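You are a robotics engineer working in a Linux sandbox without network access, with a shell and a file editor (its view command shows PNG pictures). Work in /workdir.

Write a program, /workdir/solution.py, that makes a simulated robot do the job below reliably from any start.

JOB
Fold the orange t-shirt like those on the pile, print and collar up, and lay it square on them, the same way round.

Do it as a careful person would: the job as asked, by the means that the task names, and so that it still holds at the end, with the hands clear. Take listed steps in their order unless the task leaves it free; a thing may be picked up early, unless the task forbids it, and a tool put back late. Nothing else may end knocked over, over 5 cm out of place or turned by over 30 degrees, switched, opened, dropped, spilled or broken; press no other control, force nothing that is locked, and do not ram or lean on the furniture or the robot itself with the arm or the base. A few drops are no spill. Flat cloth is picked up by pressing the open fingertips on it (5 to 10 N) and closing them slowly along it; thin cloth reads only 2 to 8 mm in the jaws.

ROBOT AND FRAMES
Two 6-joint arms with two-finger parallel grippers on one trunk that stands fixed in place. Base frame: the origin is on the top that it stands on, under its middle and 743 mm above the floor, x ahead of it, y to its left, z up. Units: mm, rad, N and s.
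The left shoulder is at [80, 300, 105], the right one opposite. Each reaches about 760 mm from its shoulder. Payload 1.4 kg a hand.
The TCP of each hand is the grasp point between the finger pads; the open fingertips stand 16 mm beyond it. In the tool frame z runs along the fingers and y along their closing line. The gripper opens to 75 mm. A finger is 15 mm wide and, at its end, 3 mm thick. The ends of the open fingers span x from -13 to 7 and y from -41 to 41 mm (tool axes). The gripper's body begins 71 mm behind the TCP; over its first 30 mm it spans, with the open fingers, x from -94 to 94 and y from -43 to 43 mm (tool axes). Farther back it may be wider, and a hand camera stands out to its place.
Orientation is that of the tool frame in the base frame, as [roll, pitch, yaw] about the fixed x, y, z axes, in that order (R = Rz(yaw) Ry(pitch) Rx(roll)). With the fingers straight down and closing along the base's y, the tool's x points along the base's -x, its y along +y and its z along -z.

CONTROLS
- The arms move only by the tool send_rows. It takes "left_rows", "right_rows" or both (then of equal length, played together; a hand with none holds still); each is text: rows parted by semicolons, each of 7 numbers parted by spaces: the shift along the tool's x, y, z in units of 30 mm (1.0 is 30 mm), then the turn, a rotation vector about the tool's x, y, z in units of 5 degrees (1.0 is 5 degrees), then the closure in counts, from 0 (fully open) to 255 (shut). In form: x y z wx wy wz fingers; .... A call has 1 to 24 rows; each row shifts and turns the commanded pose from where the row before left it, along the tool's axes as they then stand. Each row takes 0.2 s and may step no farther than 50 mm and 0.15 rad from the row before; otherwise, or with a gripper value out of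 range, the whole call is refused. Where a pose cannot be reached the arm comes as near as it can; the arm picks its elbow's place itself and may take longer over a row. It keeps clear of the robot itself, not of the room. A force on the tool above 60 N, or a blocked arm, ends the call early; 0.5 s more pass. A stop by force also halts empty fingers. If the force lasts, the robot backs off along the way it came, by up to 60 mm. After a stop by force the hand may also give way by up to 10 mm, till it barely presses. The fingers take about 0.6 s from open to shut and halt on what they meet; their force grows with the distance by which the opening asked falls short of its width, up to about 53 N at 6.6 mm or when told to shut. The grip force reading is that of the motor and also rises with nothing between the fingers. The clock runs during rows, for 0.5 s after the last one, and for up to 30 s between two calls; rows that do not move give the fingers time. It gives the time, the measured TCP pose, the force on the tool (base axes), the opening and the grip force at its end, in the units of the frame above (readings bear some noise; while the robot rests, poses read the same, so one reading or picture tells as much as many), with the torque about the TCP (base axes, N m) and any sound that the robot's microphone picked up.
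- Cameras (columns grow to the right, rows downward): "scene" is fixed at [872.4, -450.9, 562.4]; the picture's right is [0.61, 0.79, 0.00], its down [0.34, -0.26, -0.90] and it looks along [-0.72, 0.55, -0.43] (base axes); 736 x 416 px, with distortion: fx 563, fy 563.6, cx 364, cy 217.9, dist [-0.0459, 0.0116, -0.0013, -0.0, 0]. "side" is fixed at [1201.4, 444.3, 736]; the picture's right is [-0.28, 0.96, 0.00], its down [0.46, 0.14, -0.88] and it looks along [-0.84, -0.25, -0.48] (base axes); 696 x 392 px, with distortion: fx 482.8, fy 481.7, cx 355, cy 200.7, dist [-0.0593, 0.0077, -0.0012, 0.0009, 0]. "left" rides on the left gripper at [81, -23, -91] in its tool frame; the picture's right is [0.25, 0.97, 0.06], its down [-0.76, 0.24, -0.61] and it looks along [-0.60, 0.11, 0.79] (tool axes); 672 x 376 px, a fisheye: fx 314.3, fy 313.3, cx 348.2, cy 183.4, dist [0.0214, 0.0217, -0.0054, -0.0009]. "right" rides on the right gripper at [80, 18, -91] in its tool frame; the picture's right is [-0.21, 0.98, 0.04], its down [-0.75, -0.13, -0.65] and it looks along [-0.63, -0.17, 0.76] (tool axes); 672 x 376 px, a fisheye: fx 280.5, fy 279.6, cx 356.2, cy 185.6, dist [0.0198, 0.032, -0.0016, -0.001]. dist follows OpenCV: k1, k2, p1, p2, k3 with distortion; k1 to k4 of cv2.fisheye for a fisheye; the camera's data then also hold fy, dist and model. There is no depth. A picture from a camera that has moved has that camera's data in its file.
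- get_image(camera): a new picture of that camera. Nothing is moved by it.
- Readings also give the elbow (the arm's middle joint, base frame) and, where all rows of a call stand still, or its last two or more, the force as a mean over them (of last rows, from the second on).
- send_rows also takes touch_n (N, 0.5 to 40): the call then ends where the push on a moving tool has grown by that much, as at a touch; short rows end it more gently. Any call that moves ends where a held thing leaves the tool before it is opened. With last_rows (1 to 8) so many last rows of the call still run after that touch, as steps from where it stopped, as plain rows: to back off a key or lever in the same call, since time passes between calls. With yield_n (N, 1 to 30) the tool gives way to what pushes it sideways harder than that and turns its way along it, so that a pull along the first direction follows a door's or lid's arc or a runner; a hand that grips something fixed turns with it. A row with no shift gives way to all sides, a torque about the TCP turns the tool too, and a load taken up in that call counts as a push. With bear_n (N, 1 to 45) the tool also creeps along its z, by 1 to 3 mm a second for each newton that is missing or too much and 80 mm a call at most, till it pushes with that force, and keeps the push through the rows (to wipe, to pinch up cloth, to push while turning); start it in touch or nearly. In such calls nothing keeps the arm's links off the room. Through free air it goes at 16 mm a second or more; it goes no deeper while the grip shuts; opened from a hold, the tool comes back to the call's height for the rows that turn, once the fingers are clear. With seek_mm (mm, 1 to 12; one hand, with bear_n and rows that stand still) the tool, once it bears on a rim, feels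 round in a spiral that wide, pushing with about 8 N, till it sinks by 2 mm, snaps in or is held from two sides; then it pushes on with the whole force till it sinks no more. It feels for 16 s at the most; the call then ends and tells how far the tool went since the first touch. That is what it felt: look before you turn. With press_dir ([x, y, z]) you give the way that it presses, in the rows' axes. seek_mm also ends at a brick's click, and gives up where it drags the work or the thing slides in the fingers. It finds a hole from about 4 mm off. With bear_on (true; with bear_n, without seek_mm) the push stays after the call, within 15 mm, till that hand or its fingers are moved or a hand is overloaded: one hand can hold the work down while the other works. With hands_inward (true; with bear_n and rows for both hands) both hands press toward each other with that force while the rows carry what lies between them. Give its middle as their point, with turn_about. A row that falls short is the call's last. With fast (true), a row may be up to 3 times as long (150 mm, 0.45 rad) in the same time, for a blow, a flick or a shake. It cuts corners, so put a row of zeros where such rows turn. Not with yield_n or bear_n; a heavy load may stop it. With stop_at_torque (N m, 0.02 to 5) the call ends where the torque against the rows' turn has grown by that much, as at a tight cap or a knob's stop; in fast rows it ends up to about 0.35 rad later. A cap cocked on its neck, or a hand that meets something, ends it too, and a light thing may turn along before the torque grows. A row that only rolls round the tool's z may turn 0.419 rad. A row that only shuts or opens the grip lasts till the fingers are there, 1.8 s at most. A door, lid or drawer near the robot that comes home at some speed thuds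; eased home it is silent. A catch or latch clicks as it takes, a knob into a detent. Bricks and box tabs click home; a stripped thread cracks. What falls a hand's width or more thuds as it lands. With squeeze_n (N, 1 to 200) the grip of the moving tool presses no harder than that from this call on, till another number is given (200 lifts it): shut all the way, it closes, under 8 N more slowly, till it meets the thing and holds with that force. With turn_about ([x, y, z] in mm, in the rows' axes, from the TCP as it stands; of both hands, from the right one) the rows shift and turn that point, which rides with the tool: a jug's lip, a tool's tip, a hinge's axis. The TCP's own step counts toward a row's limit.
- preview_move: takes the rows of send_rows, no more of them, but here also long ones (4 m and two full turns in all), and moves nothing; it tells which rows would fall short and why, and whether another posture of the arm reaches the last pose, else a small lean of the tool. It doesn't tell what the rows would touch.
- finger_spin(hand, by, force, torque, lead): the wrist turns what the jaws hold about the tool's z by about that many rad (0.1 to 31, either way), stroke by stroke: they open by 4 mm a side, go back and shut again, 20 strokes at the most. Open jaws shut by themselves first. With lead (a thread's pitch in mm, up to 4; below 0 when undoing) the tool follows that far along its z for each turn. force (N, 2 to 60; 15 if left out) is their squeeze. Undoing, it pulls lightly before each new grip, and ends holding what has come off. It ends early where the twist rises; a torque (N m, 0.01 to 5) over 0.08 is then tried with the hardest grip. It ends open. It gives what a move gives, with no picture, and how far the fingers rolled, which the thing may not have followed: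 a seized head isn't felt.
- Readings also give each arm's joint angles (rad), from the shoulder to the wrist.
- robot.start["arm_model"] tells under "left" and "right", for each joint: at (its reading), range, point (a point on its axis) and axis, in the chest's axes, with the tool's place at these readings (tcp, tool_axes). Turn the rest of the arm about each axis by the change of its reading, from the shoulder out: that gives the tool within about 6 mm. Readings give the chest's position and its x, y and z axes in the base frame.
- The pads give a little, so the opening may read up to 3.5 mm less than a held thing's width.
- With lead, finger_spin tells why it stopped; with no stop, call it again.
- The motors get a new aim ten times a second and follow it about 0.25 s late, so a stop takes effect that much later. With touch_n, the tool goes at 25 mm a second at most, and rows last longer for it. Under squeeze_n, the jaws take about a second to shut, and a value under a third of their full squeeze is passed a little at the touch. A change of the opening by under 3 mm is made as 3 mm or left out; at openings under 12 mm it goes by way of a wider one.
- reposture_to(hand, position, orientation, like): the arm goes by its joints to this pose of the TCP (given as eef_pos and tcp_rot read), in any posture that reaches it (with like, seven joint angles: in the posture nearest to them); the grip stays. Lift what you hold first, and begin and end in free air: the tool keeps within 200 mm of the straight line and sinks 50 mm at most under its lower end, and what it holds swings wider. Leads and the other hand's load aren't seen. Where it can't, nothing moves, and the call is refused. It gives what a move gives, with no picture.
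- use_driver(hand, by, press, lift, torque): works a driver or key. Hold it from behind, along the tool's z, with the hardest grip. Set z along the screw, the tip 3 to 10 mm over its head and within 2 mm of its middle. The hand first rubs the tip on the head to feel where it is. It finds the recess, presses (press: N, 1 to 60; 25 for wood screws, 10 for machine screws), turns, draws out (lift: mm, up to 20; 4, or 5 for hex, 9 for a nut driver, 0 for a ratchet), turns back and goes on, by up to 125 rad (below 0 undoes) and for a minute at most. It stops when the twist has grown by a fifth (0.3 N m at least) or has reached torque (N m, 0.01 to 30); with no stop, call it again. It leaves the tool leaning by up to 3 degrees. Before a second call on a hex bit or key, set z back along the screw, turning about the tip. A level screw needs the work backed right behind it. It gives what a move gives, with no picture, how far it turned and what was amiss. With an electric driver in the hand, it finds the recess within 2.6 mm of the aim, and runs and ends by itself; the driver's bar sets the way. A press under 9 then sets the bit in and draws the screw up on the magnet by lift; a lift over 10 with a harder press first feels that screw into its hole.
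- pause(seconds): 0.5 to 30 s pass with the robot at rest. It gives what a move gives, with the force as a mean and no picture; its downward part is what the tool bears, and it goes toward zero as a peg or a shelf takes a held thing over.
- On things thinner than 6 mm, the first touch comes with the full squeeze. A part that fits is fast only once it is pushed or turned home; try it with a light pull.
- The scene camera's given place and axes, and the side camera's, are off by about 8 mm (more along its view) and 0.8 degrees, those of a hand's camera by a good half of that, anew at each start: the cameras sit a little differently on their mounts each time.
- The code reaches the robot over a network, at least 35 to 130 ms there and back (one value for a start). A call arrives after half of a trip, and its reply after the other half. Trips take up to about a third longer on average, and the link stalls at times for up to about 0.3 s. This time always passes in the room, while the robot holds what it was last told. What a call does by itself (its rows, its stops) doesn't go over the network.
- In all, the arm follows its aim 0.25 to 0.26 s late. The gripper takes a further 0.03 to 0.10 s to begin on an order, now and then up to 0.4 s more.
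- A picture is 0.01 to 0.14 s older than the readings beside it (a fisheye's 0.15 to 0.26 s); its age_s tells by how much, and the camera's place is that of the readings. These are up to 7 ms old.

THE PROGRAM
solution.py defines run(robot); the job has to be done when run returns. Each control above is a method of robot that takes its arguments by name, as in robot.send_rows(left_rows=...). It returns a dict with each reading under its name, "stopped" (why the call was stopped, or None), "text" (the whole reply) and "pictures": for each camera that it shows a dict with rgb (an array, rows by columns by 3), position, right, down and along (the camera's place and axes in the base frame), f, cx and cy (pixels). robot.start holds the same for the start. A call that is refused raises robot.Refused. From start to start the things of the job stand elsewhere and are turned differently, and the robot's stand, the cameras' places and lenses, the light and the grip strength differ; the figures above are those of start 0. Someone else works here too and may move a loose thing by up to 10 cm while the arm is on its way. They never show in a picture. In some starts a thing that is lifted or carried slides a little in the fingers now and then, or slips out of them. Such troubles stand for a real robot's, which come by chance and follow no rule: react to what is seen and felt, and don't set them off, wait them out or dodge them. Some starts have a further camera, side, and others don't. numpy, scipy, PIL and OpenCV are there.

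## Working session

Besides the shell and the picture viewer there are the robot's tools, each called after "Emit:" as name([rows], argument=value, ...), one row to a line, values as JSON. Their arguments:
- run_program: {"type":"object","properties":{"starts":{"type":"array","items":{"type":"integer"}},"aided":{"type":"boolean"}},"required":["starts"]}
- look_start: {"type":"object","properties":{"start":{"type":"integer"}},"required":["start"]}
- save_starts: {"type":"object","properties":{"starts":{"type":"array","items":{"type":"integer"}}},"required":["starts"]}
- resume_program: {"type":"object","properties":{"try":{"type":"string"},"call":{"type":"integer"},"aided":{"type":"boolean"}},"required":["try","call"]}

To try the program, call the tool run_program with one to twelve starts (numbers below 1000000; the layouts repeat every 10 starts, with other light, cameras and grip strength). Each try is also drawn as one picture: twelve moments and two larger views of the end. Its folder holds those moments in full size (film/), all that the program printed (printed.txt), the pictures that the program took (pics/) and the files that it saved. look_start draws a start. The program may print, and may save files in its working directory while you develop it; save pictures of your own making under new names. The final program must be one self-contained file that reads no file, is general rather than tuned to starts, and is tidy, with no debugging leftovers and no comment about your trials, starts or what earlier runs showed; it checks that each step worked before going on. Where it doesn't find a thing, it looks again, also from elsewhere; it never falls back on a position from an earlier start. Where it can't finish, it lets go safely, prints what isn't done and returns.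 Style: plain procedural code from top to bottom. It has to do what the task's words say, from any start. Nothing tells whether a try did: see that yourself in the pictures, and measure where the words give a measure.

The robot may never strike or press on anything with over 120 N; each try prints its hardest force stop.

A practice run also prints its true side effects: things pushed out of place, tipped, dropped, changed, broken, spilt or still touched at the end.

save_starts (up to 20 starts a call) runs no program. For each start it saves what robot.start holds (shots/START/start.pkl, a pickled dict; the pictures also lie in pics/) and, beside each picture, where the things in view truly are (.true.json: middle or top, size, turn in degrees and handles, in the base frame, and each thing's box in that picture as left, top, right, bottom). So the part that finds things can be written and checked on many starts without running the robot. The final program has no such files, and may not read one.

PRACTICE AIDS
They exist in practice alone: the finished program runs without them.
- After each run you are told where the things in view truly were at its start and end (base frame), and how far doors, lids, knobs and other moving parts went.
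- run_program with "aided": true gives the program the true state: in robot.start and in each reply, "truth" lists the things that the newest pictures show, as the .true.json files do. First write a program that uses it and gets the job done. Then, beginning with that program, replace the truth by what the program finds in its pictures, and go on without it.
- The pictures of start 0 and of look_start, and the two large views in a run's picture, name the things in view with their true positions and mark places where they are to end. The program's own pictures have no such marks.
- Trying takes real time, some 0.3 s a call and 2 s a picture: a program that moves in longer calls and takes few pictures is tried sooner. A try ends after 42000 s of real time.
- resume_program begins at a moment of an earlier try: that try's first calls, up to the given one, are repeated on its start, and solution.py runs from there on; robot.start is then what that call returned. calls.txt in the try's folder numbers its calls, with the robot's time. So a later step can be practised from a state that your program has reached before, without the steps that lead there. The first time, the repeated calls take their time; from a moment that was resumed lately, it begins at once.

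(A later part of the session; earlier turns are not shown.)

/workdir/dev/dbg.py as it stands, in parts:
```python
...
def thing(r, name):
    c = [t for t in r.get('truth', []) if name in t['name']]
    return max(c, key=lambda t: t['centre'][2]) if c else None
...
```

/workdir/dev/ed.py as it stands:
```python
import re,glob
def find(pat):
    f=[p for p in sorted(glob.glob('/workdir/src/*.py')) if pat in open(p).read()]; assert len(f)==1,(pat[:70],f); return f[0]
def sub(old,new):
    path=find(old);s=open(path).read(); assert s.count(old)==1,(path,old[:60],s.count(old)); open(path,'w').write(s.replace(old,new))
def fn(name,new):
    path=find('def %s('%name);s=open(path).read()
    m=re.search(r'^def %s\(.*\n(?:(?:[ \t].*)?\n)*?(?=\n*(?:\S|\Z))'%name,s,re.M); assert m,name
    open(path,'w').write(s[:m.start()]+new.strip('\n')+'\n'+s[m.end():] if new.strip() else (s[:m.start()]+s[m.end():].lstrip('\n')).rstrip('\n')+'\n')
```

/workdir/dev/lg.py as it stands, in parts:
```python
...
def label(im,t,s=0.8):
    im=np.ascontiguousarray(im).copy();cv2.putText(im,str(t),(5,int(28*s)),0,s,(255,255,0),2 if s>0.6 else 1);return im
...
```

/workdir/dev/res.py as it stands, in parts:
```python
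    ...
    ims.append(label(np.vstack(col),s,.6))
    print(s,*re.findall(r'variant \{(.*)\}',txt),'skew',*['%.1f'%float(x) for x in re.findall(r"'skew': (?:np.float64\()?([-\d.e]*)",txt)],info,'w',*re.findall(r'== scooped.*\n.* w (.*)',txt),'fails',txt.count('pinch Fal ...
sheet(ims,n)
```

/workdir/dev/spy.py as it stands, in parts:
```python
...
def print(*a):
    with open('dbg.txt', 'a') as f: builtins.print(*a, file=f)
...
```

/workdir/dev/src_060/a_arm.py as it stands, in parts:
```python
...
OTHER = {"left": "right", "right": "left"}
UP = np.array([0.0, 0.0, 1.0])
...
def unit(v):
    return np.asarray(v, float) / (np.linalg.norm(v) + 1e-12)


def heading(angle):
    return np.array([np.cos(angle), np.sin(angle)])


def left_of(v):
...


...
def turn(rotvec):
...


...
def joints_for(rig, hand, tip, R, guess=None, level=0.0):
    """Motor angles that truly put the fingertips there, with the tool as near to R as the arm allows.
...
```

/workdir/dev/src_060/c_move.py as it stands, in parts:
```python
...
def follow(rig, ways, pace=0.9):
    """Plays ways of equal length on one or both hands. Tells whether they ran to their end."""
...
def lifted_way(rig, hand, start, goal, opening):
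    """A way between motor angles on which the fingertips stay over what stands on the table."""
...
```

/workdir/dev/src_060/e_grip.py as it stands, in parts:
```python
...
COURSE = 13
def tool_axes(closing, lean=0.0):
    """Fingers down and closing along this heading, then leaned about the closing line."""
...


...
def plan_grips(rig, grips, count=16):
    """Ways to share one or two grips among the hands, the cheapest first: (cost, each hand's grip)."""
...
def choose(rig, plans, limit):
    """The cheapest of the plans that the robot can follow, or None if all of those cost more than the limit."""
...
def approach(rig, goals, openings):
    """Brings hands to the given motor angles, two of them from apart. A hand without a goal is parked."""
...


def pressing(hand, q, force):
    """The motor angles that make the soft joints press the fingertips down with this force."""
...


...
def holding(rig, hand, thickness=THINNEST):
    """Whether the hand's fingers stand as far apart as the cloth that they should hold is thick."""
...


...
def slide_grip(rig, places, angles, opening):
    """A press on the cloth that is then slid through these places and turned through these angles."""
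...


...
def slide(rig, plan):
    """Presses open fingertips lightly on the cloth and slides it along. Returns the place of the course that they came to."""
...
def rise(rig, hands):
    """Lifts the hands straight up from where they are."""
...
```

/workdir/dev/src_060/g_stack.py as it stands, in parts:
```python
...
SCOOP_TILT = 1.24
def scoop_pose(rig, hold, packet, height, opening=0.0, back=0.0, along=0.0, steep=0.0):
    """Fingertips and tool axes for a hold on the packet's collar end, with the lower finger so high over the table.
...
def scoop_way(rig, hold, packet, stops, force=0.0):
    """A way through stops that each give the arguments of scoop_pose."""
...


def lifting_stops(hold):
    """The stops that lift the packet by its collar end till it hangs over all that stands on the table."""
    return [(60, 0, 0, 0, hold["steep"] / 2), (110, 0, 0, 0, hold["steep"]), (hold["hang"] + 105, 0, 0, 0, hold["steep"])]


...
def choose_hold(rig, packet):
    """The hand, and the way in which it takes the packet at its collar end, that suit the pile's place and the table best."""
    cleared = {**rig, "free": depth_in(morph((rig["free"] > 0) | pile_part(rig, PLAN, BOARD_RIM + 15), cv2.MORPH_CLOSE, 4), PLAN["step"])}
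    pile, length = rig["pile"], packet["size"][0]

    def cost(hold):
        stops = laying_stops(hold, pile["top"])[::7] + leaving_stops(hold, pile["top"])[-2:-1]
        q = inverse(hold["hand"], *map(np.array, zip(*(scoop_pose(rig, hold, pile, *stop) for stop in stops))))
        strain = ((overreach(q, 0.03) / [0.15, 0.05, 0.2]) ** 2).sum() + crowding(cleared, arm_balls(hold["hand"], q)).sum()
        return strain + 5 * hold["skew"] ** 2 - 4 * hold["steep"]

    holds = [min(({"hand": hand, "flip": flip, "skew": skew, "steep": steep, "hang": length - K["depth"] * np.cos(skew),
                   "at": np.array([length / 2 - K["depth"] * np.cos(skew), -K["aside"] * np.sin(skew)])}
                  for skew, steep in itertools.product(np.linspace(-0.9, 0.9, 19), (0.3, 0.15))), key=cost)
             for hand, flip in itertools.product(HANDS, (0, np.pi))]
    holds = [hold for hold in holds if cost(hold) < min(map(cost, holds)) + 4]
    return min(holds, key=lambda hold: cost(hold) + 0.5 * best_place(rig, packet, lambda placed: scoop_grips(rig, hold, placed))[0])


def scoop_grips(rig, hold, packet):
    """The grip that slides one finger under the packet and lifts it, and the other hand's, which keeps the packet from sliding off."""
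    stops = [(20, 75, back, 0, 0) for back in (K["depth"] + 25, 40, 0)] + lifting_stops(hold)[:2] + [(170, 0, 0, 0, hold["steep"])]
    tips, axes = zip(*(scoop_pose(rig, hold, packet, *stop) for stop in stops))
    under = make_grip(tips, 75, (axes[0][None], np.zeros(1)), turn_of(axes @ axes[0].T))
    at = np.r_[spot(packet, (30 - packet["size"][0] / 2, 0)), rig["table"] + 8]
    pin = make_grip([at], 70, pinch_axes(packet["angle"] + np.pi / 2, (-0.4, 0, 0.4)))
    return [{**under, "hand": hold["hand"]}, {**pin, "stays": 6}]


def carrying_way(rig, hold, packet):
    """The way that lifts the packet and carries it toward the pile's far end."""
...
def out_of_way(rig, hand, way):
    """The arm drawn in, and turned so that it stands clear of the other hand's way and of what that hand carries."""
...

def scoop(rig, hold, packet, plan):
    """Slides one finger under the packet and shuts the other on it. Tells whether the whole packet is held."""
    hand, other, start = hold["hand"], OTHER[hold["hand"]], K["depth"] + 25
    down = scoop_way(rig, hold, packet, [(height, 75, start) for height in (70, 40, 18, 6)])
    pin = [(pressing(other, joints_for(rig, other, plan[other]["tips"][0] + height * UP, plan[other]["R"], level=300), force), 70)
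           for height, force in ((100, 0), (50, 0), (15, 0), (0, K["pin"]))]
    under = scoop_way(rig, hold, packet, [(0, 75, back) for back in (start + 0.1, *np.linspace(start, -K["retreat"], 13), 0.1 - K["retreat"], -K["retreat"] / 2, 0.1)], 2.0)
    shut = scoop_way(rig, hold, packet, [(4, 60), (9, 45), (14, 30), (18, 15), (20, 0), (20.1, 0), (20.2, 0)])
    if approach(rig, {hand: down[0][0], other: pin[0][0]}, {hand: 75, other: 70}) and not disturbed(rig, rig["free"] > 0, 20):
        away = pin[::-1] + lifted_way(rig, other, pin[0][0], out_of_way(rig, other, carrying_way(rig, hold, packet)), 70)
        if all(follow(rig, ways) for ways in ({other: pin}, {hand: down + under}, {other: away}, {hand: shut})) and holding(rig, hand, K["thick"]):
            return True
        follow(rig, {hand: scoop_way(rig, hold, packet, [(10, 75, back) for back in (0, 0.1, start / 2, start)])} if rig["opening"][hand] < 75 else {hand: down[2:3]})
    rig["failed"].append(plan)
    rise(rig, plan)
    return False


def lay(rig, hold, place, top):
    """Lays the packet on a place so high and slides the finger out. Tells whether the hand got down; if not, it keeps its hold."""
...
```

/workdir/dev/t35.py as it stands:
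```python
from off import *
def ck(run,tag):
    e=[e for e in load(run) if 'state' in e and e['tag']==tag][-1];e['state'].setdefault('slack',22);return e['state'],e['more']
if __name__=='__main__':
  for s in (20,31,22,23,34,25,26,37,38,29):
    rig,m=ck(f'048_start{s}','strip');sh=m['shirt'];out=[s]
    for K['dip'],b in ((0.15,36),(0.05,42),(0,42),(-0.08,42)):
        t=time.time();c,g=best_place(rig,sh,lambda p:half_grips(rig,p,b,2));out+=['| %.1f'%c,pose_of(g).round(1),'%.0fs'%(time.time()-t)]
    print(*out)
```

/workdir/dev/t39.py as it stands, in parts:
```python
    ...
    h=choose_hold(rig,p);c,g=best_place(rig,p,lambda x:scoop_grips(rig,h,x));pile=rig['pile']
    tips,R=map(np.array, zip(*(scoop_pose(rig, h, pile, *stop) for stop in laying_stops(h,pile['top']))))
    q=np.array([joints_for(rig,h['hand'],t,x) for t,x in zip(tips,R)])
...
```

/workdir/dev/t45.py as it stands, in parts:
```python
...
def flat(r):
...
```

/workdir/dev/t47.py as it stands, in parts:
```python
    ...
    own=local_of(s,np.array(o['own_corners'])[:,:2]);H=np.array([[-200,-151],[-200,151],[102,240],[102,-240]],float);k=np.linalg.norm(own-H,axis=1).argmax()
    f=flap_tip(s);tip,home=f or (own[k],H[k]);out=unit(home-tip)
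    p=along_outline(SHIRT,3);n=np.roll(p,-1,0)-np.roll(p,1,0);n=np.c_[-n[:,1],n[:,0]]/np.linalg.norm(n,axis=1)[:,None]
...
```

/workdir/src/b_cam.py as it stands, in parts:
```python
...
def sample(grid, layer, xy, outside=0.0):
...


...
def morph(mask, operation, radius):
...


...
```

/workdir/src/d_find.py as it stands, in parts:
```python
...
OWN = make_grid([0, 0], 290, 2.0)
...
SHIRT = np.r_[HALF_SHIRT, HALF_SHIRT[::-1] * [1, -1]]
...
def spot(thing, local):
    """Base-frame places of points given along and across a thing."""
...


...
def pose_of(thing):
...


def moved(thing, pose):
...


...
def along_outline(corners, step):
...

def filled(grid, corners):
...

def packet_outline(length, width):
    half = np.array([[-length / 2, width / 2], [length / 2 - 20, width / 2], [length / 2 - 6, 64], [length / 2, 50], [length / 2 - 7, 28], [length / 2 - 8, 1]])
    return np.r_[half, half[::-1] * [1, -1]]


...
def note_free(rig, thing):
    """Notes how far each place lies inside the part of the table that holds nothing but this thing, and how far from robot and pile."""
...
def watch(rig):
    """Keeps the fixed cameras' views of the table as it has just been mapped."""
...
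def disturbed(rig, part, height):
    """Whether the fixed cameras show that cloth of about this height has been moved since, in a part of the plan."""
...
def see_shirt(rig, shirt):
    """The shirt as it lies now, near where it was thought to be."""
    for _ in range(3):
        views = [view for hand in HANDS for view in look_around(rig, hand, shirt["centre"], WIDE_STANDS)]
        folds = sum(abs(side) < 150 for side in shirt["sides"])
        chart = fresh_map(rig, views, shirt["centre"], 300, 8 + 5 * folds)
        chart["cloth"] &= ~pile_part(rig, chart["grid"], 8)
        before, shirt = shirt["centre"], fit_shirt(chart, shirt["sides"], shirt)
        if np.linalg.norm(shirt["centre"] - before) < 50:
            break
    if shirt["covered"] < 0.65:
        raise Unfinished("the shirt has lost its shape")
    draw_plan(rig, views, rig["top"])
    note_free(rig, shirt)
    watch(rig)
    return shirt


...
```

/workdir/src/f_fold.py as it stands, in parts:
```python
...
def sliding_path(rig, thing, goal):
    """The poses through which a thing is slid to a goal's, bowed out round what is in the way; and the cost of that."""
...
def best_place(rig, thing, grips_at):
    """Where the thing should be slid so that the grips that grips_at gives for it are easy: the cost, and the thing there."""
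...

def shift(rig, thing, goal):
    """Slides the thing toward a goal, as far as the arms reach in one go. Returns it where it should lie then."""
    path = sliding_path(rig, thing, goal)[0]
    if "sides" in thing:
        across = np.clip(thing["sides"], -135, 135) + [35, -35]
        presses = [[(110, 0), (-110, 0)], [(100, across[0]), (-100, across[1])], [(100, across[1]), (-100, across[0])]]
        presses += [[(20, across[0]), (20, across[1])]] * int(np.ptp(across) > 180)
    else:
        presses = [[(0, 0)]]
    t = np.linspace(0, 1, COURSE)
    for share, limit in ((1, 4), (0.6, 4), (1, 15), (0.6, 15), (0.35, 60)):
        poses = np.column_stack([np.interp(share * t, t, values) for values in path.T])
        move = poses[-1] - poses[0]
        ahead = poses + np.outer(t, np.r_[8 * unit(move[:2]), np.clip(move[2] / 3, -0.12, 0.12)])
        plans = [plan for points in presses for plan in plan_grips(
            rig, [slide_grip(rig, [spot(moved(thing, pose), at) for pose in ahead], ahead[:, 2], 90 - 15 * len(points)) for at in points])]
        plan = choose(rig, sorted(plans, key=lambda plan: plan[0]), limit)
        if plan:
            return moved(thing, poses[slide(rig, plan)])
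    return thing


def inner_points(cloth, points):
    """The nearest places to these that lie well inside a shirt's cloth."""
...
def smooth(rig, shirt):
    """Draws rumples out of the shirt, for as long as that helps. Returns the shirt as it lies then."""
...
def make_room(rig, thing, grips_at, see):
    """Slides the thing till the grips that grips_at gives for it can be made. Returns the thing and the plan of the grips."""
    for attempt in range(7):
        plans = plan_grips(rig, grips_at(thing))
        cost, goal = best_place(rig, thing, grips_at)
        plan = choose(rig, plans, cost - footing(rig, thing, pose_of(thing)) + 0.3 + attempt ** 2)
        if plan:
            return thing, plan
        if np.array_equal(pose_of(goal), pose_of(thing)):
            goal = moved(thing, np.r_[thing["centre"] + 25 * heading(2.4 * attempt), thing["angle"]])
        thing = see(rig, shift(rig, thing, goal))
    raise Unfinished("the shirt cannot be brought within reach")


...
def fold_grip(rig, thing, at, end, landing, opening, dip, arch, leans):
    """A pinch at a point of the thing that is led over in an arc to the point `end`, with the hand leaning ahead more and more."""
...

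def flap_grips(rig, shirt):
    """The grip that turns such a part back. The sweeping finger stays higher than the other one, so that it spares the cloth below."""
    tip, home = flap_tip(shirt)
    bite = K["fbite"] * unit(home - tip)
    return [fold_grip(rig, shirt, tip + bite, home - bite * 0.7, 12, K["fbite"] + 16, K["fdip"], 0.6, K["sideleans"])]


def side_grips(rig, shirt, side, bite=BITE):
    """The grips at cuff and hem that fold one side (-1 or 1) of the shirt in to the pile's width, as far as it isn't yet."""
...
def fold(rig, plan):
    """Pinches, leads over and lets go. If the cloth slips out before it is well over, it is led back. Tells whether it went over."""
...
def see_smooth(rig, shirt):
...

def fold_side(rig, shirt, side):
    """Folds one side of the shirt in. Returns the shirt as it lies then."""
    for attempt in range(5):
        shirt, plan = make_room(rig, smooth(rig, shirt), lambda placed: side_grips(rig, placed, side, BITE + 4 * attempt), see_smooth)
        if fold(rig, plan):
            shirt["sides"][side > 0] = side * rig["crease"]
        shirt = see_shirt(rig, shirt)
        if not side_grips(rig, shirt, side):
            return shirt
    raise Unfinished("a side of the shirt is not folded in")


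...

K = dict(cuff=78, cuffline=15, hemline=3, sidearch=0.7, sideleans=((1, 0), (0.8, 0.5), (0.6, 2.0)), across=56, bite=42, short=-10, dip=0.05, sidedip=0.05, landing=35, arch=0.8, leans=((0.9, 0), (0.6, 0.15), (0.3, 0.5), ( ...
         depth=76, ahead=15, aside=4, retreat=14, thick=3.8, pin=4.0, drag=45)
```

```bash
cd /workdir/dev && cat > p_tmp.py <<'E'
from ed import *
fn('flap_tip','')
sub('''def packet_outline(''','''def find_flaps(shirt):
    """The large parts that lie turned over on the shirt, by side (-1 or 1): where the tip of each lies, and where it belongs.

    Such a flap is the mirror image of a part that is missing from the outline.
    """
    flaps = {}
    labels, count = ndimage.label(morph(filled(OWN, shirt["outline"]) & ~shirt["cloth"], cv2.MORPH_OPEN, 6))
    for missing in (labels == label + 1 for label in range(count)):
        crease, part = OWN["xy"][morph(missing, cv2.MORPH_DILATE, 1) & shirt["cloth"]], OWN["xy"][missing]
        if len(crease) < 30:
            continue
        middle = crease.mean(0)
        out = np.linalg.svd(crease - middle)[2][1]
        out *= np.sign((part.mean(0) - middle) @ out)
        home = max(along_outline(SHIRT, 6), key=lambda point: point @ out - 5 * max(np.linalg.norm(part - point, axis=1).min(), 12))
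        length, side = (home - middle) @ out, np.sign(home[1])
        tip = home - (2 * length - 14) * out
        on, beside = (np.median(sample(OWN, shirt["height"], tip + np.outer(np.arange(*span), out))) for span in ((10, length - 14), (-30, -8)))
        if length > 50 and on > beside + 3.5 and abs(shirt["sides"][int(side > 0)]) > 150:
            flaps[side] = tip, home
    return flaps


def packet_outline(''')
sub('''    note_free(rig, shirt)
    watch(rig)
    return shirt''','''    note_free(rig, shirt)
    watch(rig)
    return {**shirt, "flaps": find_flaps(shirt)}''')
fn('flap_grips','''def flap_grips(rig, shirt, side):
    """The grip that turns a flap on this side back, if there is one. The sweeping finger stays high, so that it spares the cloth below."""
    if side not in shirt["flaps"]:
        return []
    tip, home = shirt["flaps"][side]
    out = unit(home - tip)
    return [fold_grip(rig, shirt, tip + K["fbite"] * out, home - 0.7 * K["fbite"] * out, 12, K["fbite"] + 16, K["fdip"], 0.6, K["leans"][:3])]
''')
sub('''        plans = plan_grips(rig, grips_at(thing))
        cost, goal''','''        if not grips_at(thing):
            return thing, None
        plans = plan_grips(rig, grips_at(thing))
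        cost, goal''')
sub('''Returns the thing and the plan of the grips."""''','''Returns the thing and the plan of the grips, if any."""''')
sub('''def fold_side(rig, shirt, side):
    """Folds one side of the shirt in. Returns the shirt as it lies then."""
''','''def turn_back(rig, shirt, side):
    """Opens out a sleeve or a corner that lies turned over on this side of the shirt. Returns the shirt as it lies then."""
    if side in shirt["flaps"]:
        shirt = make_room(rig, smooth(rig, shirt), lambda placed: side_grips(rig, placed, side), see_smooth)[0]
    for _ in range(3):
        shirt, plan = make_room(rig, shirt, lambda placed: flap_grips(rig, placed, side), see_smooth)
        if not plan:
            break
        fold(rig, plan)
        shirt = see_smooth(rig, shirt)
    return shirt


def fold_side(rig, shirt, side):
    """Folds one side of the shirt in. Returns the shirt as it lies then."""
    shirt = turn_back(rig, shirt, side)
''')
sub('''        if fold(rig, plan):
            shirt["sides"]''','''        if plan and fold(rig, plan):
            shirt["sides"]''')
fn('shift','''def shift(rig, thing, goal):
    """Slides the thing toward a goal, as far as the arms reach in one go. Returns it where it should lie then.

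    A shirt rumples least when it is turned by the two corners that go ahead.
    """
    path = sliding_path(rig, thing, goal)[0]
    presses = [(0.0, [(0, 0)])]
    if "sides" in thing:
        right, left = np.clip(thing["sides"], -135, 135) + [35, -35]
        swing = (path[-1, 2] - path[0, 2]) * max(left - right - 90, 0) / 55
        presses = [(abs(swing), [(110, 0), (-110, 0)]), (max(swing, 0), [(105, right), (-120, left)]), (max(-swing, 0), [(105, left), (-120, right)])]
    t = np.linspace(0, 1, COURSE)
    for share, limit in ((1, 3), (0.6, 3), (1, 15), (0.6, 15), (0.35, 60)):
        poses = np.column_stack([np.interp(share * t, t, values) for values in path.T])
        move = poses[-1] - poses[0]
        ahead = poses + np.outer(t, np.r_[8 * unit(move[:2]), np.clip(move[2] / 3, -0.12, 0.12)])
        plans = [(cost + share * risk, plan) for risk, points in presses for cost, plan in plan_grips(
            rig, [slide_grip(rig, [spot(moved(thing, pose), at) for pose in ahead], ahead[:, 2], 90 - 15 * len(points)) for at in points])]
        plan = choose(rig, sorted(plans, key=lambda plan: plan[0]), limit)
        if plan:
            return moved(thing, poses[slide(rig, plan)])
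    return thing
''')
# scoop entry
fn('scoop_pose','''def scoop_pose(rig, hold, packet, height, opening=0.0, back=0.0, along=0.0, steep=0.0, swing=0.0):
    """Fingertips and tool axes for a hold on the packet's collar end, with the lower finger so high over the table.

    From its place under the packet, that finger stands `back` along itself and `along` the packet; steep tips it, and swing turns it.
    """
    out = packet["angle"] + hold["skew"] + swing
    R = turn(np.r_[left_of(heading(out)), 0] * SCOOP_TILT) @ tool_axes(out + hold["flip"])
    R = turn(np.r_[left_of(heading(packet["angle"])), 0] * -steep) @ R
    lower = np.r_[spot(packet, hold["at"] + [along, 0]) + back * heading(out), rig["table"] + 3 + height]
    return lower + R[:, 1] * np.sign(R[2, 1]) * opening / 2, R
''')
sub('''def lifting_stops(''','''def entering_stops(hold, height):
    """The stops that slide the lower finger under the packet. It enters at a slant, for head on it would push the collar along."""
    start = (K["depth"] * np.cos(hold["skew"]) + 16) / np.cos(hold["entry"])
    return [(height, 75, back, 0, 0, (hold["entry"] - hold["skew"]) * np.clip(back / K["swing"], 0, 1)) for back in np.linspace(start, -K["retreat"], 15)]


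def lifting_stops(''')
sub('''    holds = [hold for hold in holds if cost(hold) < min(map(cost, holds)) + 4]
''','''    holds = [{**hold, "entry": sign * max(K["entry"], abs(hold["skew"]))} for hold in holds for sign in (-1, 1)
             if cost(hold) < min(map(cost, holds)) + 4 and sign * hold["skew"] > -0.15]
''')
sub('''    stops = [(20, 75, back, 0, 0) for back in (K["depth"] + 25, 40, 0)] + lifting_stops(hold)[:2] + [(170, 0, 0, 0, hold["steep"])]
''','''    stops = [entering_stops(hold, 20)[k] for k in (0, 9, -1)] + lifting_stops(hold)[:2] + [(170, 0, 0, 0, hold["steep"])]
''')
fn('scoop','''def scoop(rig, hold, packet, plan):
    """Slides one finger under the packet and shuts the other on it. Tells whether the whole packet is held."""
    hand, other, entering = hold["hand"], OTHER[hold["hand"]], entering_stops(hold, 0)
    down = scoop_way(rig, hold, packet, [entering_stops(hold, height)[0] for height in (70, 40, 18, 6)])
    pin = [(pressing(other, joints_for(rig, other, plan[other]["tips"][0] + height * UP, plan[other]["R"], level=300), force), 70)
           for height, force in ((100, 0), (50, 0), (15, 0), (0, K["pin"]))]
    easing = [(0, 75, back) for back in (0.1 - K["retreat"], -K["retreat"] / 2, 0.1)]
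    under = scoop_way(rig, hold, packet, entering_stops(hold, 0.1)[:1] + entering + easing, 2.0)
    shut = scoop_way(rig, hold, packet, [(4, 60), (9, 45), (14, 30), (18, 15), (20, 0), (20.1, 0), (20.2, 0)])
    if approach(rig, {hand: down[0][0], other: pin[0][0]}, {hand: 75, other: 70}) and not disturbed(rig, rig["free"] > 0, 20):
        away = pin[::-1] + lifted_way(rig, other, pin[0][0], out_of_way(rig, other, carrying_way(rig, hold, packet)), 70)
        if all(follow(rig, ways) for ways in ({other: pin}, {hand: down + under}, {other: away}, {hand: shut})) and holding(rig, hand, K["thick"]):
            return True
        leaving = scoop_way(rig, hold, packet, [(10, 75, 0), (10, 75, 0.1), *entering_stops(hold, 10)[-3::-3]])
        follow(rig, {hand: leaving if rig["opening"][hand] < 75 else leaving[-1:]})
    rig["failed"].append(plan)
    rise(rig, plan)
    return False
''')
sub('short=-10','short=-3')
sub('drag=45)','drag=45, entry=0.7, swing=30, fbite=32, fdip=-0.25)')
E
python p_tmp.py; cat t39.py; cat > t48.py <<'E'
from t45 import *
for s in sys.argv[1:]:
    rig,m=ck(f'060_start{s}','packet');p=m['packet'];t=time.time()
    h=choose_hold(rig,p);c,g=best_place(rig,p,lambda q:scoop_grips(rig,h,q))
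    print(s,{k:np.round(v,2) if k!='hand' else v for k,v in h.items() if k not in('at','hang')},'%.1f'%c,pose_of(p).round(1),pose_of(g).round(1),'%.0fs'%(time.time()-t),find_flaps(flat(f'060_start{s}')[1]),flush=True)
E
(python t48.py 40 41 42 43 44 > /tmp/o1 2>&1 & python t48.py 45 46 47 48 49 > /tmp/o2 2>&1; wait; cat /tmp/o1 /tmp/o2 | sed 's/np.float64//g;s/array//g')
```

```text
from t35 import *
for r in ('047_start10','048_start31','048_start22','048_start23','046_start4','048_start25','048_start26','048_start37','046_start8','047_start9'):
    rig,m=ck(r,'packet');p=m['packet'];t=time.time();rig.setdefault('failed',[])
    if 'clear' not in rig: note_free(rig,p)
    h=choose_hold(rig,p);c,g=best_place(rig,p,lambda x:scoop_grips(rig,h,x));pile=rig['pile']
    tips,R=map(np.array, zip(*(scoop_pose(rig, h, pile, *stop) for stop in laying_stops(h,pile['top']))))
    q=np.array([joints_for(rig,h['hand'],t,x) for t,x in zip(tips,R)])
    print(r,h['hand'],np.round([h[k] for k in ('flip','skew','steep')],2),'%.1f'%c,pose_of(g).round(1),'%.0fs'%(time.time()-t),np.round([np.linalg.norm(turn_of(tip_pose(rig,h['hand'],a)[1]@x.T)) for a,x in zip(q,R)],2),max(np.linalg.norm(tip_pose(rig,h['hand'],a)[0]-x) for a,x in zip(q,tips)).round())
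40 {'hand': 'left', 'flip': np.int64(0), 'skew': (0.6), 'steep': (0.3), 'entry': (0.7)} 1.0 [429.4  89.9   6.8] [389.4  49.9   7.7] 9s {(1.0): (([ 5.53, 87.49]), ([102., 240.]))}
41 {'hand': 'left', 'flip': np.int64(0), 'skew': (0.0), 'steep': (0.3), 'entry': (0.7)} 1.3 [ 439.2 -102.6   -0.5] [ 319.2 -182.6    1.1] 27s {}
42 {'hand': 'left', 'flip': np.int64(0), 'skew': (0.1), 'steep': (0.3), 'entry': (-0.7)} 53.4 [170.4  -5.    3.6] [210.4  35.    1.8] 12s {}
43 {'hand': 'left', 'flip': np.int64(0), 'skew': (0.1), 'steep': (0.3), 'entry': (-0.7)} 1.1 [237.1 209.4   2.7] [277.1 -30.6   1.8] 34s {}
44 {'hand': 'right', 'flip': np.int64(0), 'skew': (0.7), 'steep': (0.15), 'entry': (0.7)} 1.7 [438.9  94.2   6.8] [338.9 174.2   9.6] 30s {}
45 {'hand': 'left', 'flip': np.int64(0), 'skew': (-0.2), 'steep': (0.3), 'entry': (-0.7)} 0.9 [184.1 117.6  -3.6] [324.1 -42.4  -3.8] 13s {(1.0): (([96.  , 65.59]), ([102., 240.]))}
46 {'hand': 'right', 'flip': np.int64(0), 'skew': (0.7), 'steep': (0.3), 'entry': (0.7)} 4.1 [452.  -99.5   6.6] [372.   60.5   9.2] 19s {(1.0): (([-94.46,  35.84]), ([-200.,  151.]))}
47 {'hand': 'right', 'flip': np.int64(0), 'skew': (0.8), 'steep': (0.3), 'entry': (0.8)} 0.6 [222.  109.3   9.2] [322.  129.3   9.5] 2s {}
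48 {'hand': 'left', 'flip': np.int64(0), 'skew': (0.0), 'steep': (0.3), 'entry': (-0.7)} 1.0 [216.7 203.1   9. ] [276.7 -36.9   8.1] 27s {}
49 {'hand': 'left', 'flip': np.int64(0), 'skew': (0.2), 'steep': (0.3), 'entry': (0.7)} 1.3 [442.6  43.6   5.8] [ 322.6 -216.4    7.4] 19s {}
```

```bash
cd /workdir && ls && ls src dev && wc src/* && cat dev/mk.py && cat dev/queue.txt
```

```text
__pycache__
dev
pics
runs
shots
solution.py
src
start0
v
dev:
B.pkl
L.sh
R.sh
ba.py
ba2.py
cam.py
cat.sh
crop.py
dbg.py
e1.py
e10.py
e11.py
e12.py
e13.py
e14.py
e15.py
e16.py
e17.py
e18.py
e19.py
e2.py
e3.py
e4.py
e5.py
e6.py
e7.py
e8.py
e9.py
e_short.py
e_side.py
e_survey.py
ed.py
ev.py
fake.py
fin.py
fin2.py
g1.py
g2.py
g3.py
g4.py
g5.py
guard_in.pkl
hf.sh
kin.py
lg.py
maps.py
mk.py
mont.py
mot.py
off.py
p1.py
p2.py
p3.py
p4.py
p5.py
p_tmp.py
plans.pkl
prim.py
queue.txt
res.py
seq.py
show.sh
spy.py
src_045
src_046
src_047
src_048
src_060
story.py
strip.py
t1.py
t10.py
t11.py
t12.py
t13.py
t14.py
t15.py
t16.py
t17.py
t18.py
t19.py
t2.py
t20.py
t21.py
t22.py
t23.py
t24.py
t25.py
t26.py
t27.py
t28.py
t29.py
t3.py
t30.py
t31.py
t32.py
t33.py
t34.py
t35.py
t36.py
t37.py
t38.py
t39.py
t4.py
t40.py
t41.py
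t42.py
t43.py
t44.py
t45.py
t46.py
t47.py
t48.py
t5.py
t6.py
t7.py
t8.py
t9.py
w.py
x.py

src:
a_arm.py
b_cam.py
c_move.py
d_find.py
e_grip.py
f_fold.py
g_stack.py
  203  1305  8824 src/a_arm.py
  281  1968 15566 src/b_cam.py
  189  1261  9585 src/c_move.py
  373  2489 19207 src/d_find.py
  228  1603 11776 src/e_grip.py
  239  1664 12442 src/f_fold.py
  188  1439 10744 src/g_stack.py
 1701 11729 88144 total
import sys,glob,json,os,pickle,zlib,base64
keys={tuple(int(round(v)) for v in json.load(open(f))['position']):int(f.split('/')[3]) for f in glob.glob('/workdir/shots/*/pics/000_scene.json')}
text=''.join(open(f).read() for f in sorted(glob.glob('/workdir/src/*.py')))
names=[a for a in sys.argv[1:] if '=' not in a];o=dict(a.split('=',1) for a in sys.argv[1:] if '=' in a)
if names:
    text+=''.join(open(f'/workdir/dev/{n}.py').read() for n in ['spy']+names)+f'\nKEYS={keys}\n'
    cks=[]
    for c in filter(None,o.pop('ck','').split(',')):
        run,tag=c.split(':');L=pickle.load(open(f'/workdir/runs/{run}/log.pkl','rb'))
        i=[k for k,e in enumerate(L) if 'state' in e and tag in (e['tag'],str(e['call']))][-1]
        th={t['name']:t for e in L[:i] for t in sorted(e.get('truth') or [],key=lambda t:t['centre'][2])}
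        cks.append({'clock':[e['reply']['clock'] for e in L[:i] if 'reply' in e][-1],**L[i],'truth':th})
    text+='CKS=%r\nP=%r\n'%(base64.b85encode(zlib.compress(pickle.dumps(cks))),{k:eval(v) for k,v in o.items()})
open('/workdir/solution.py','w').write(text)
```

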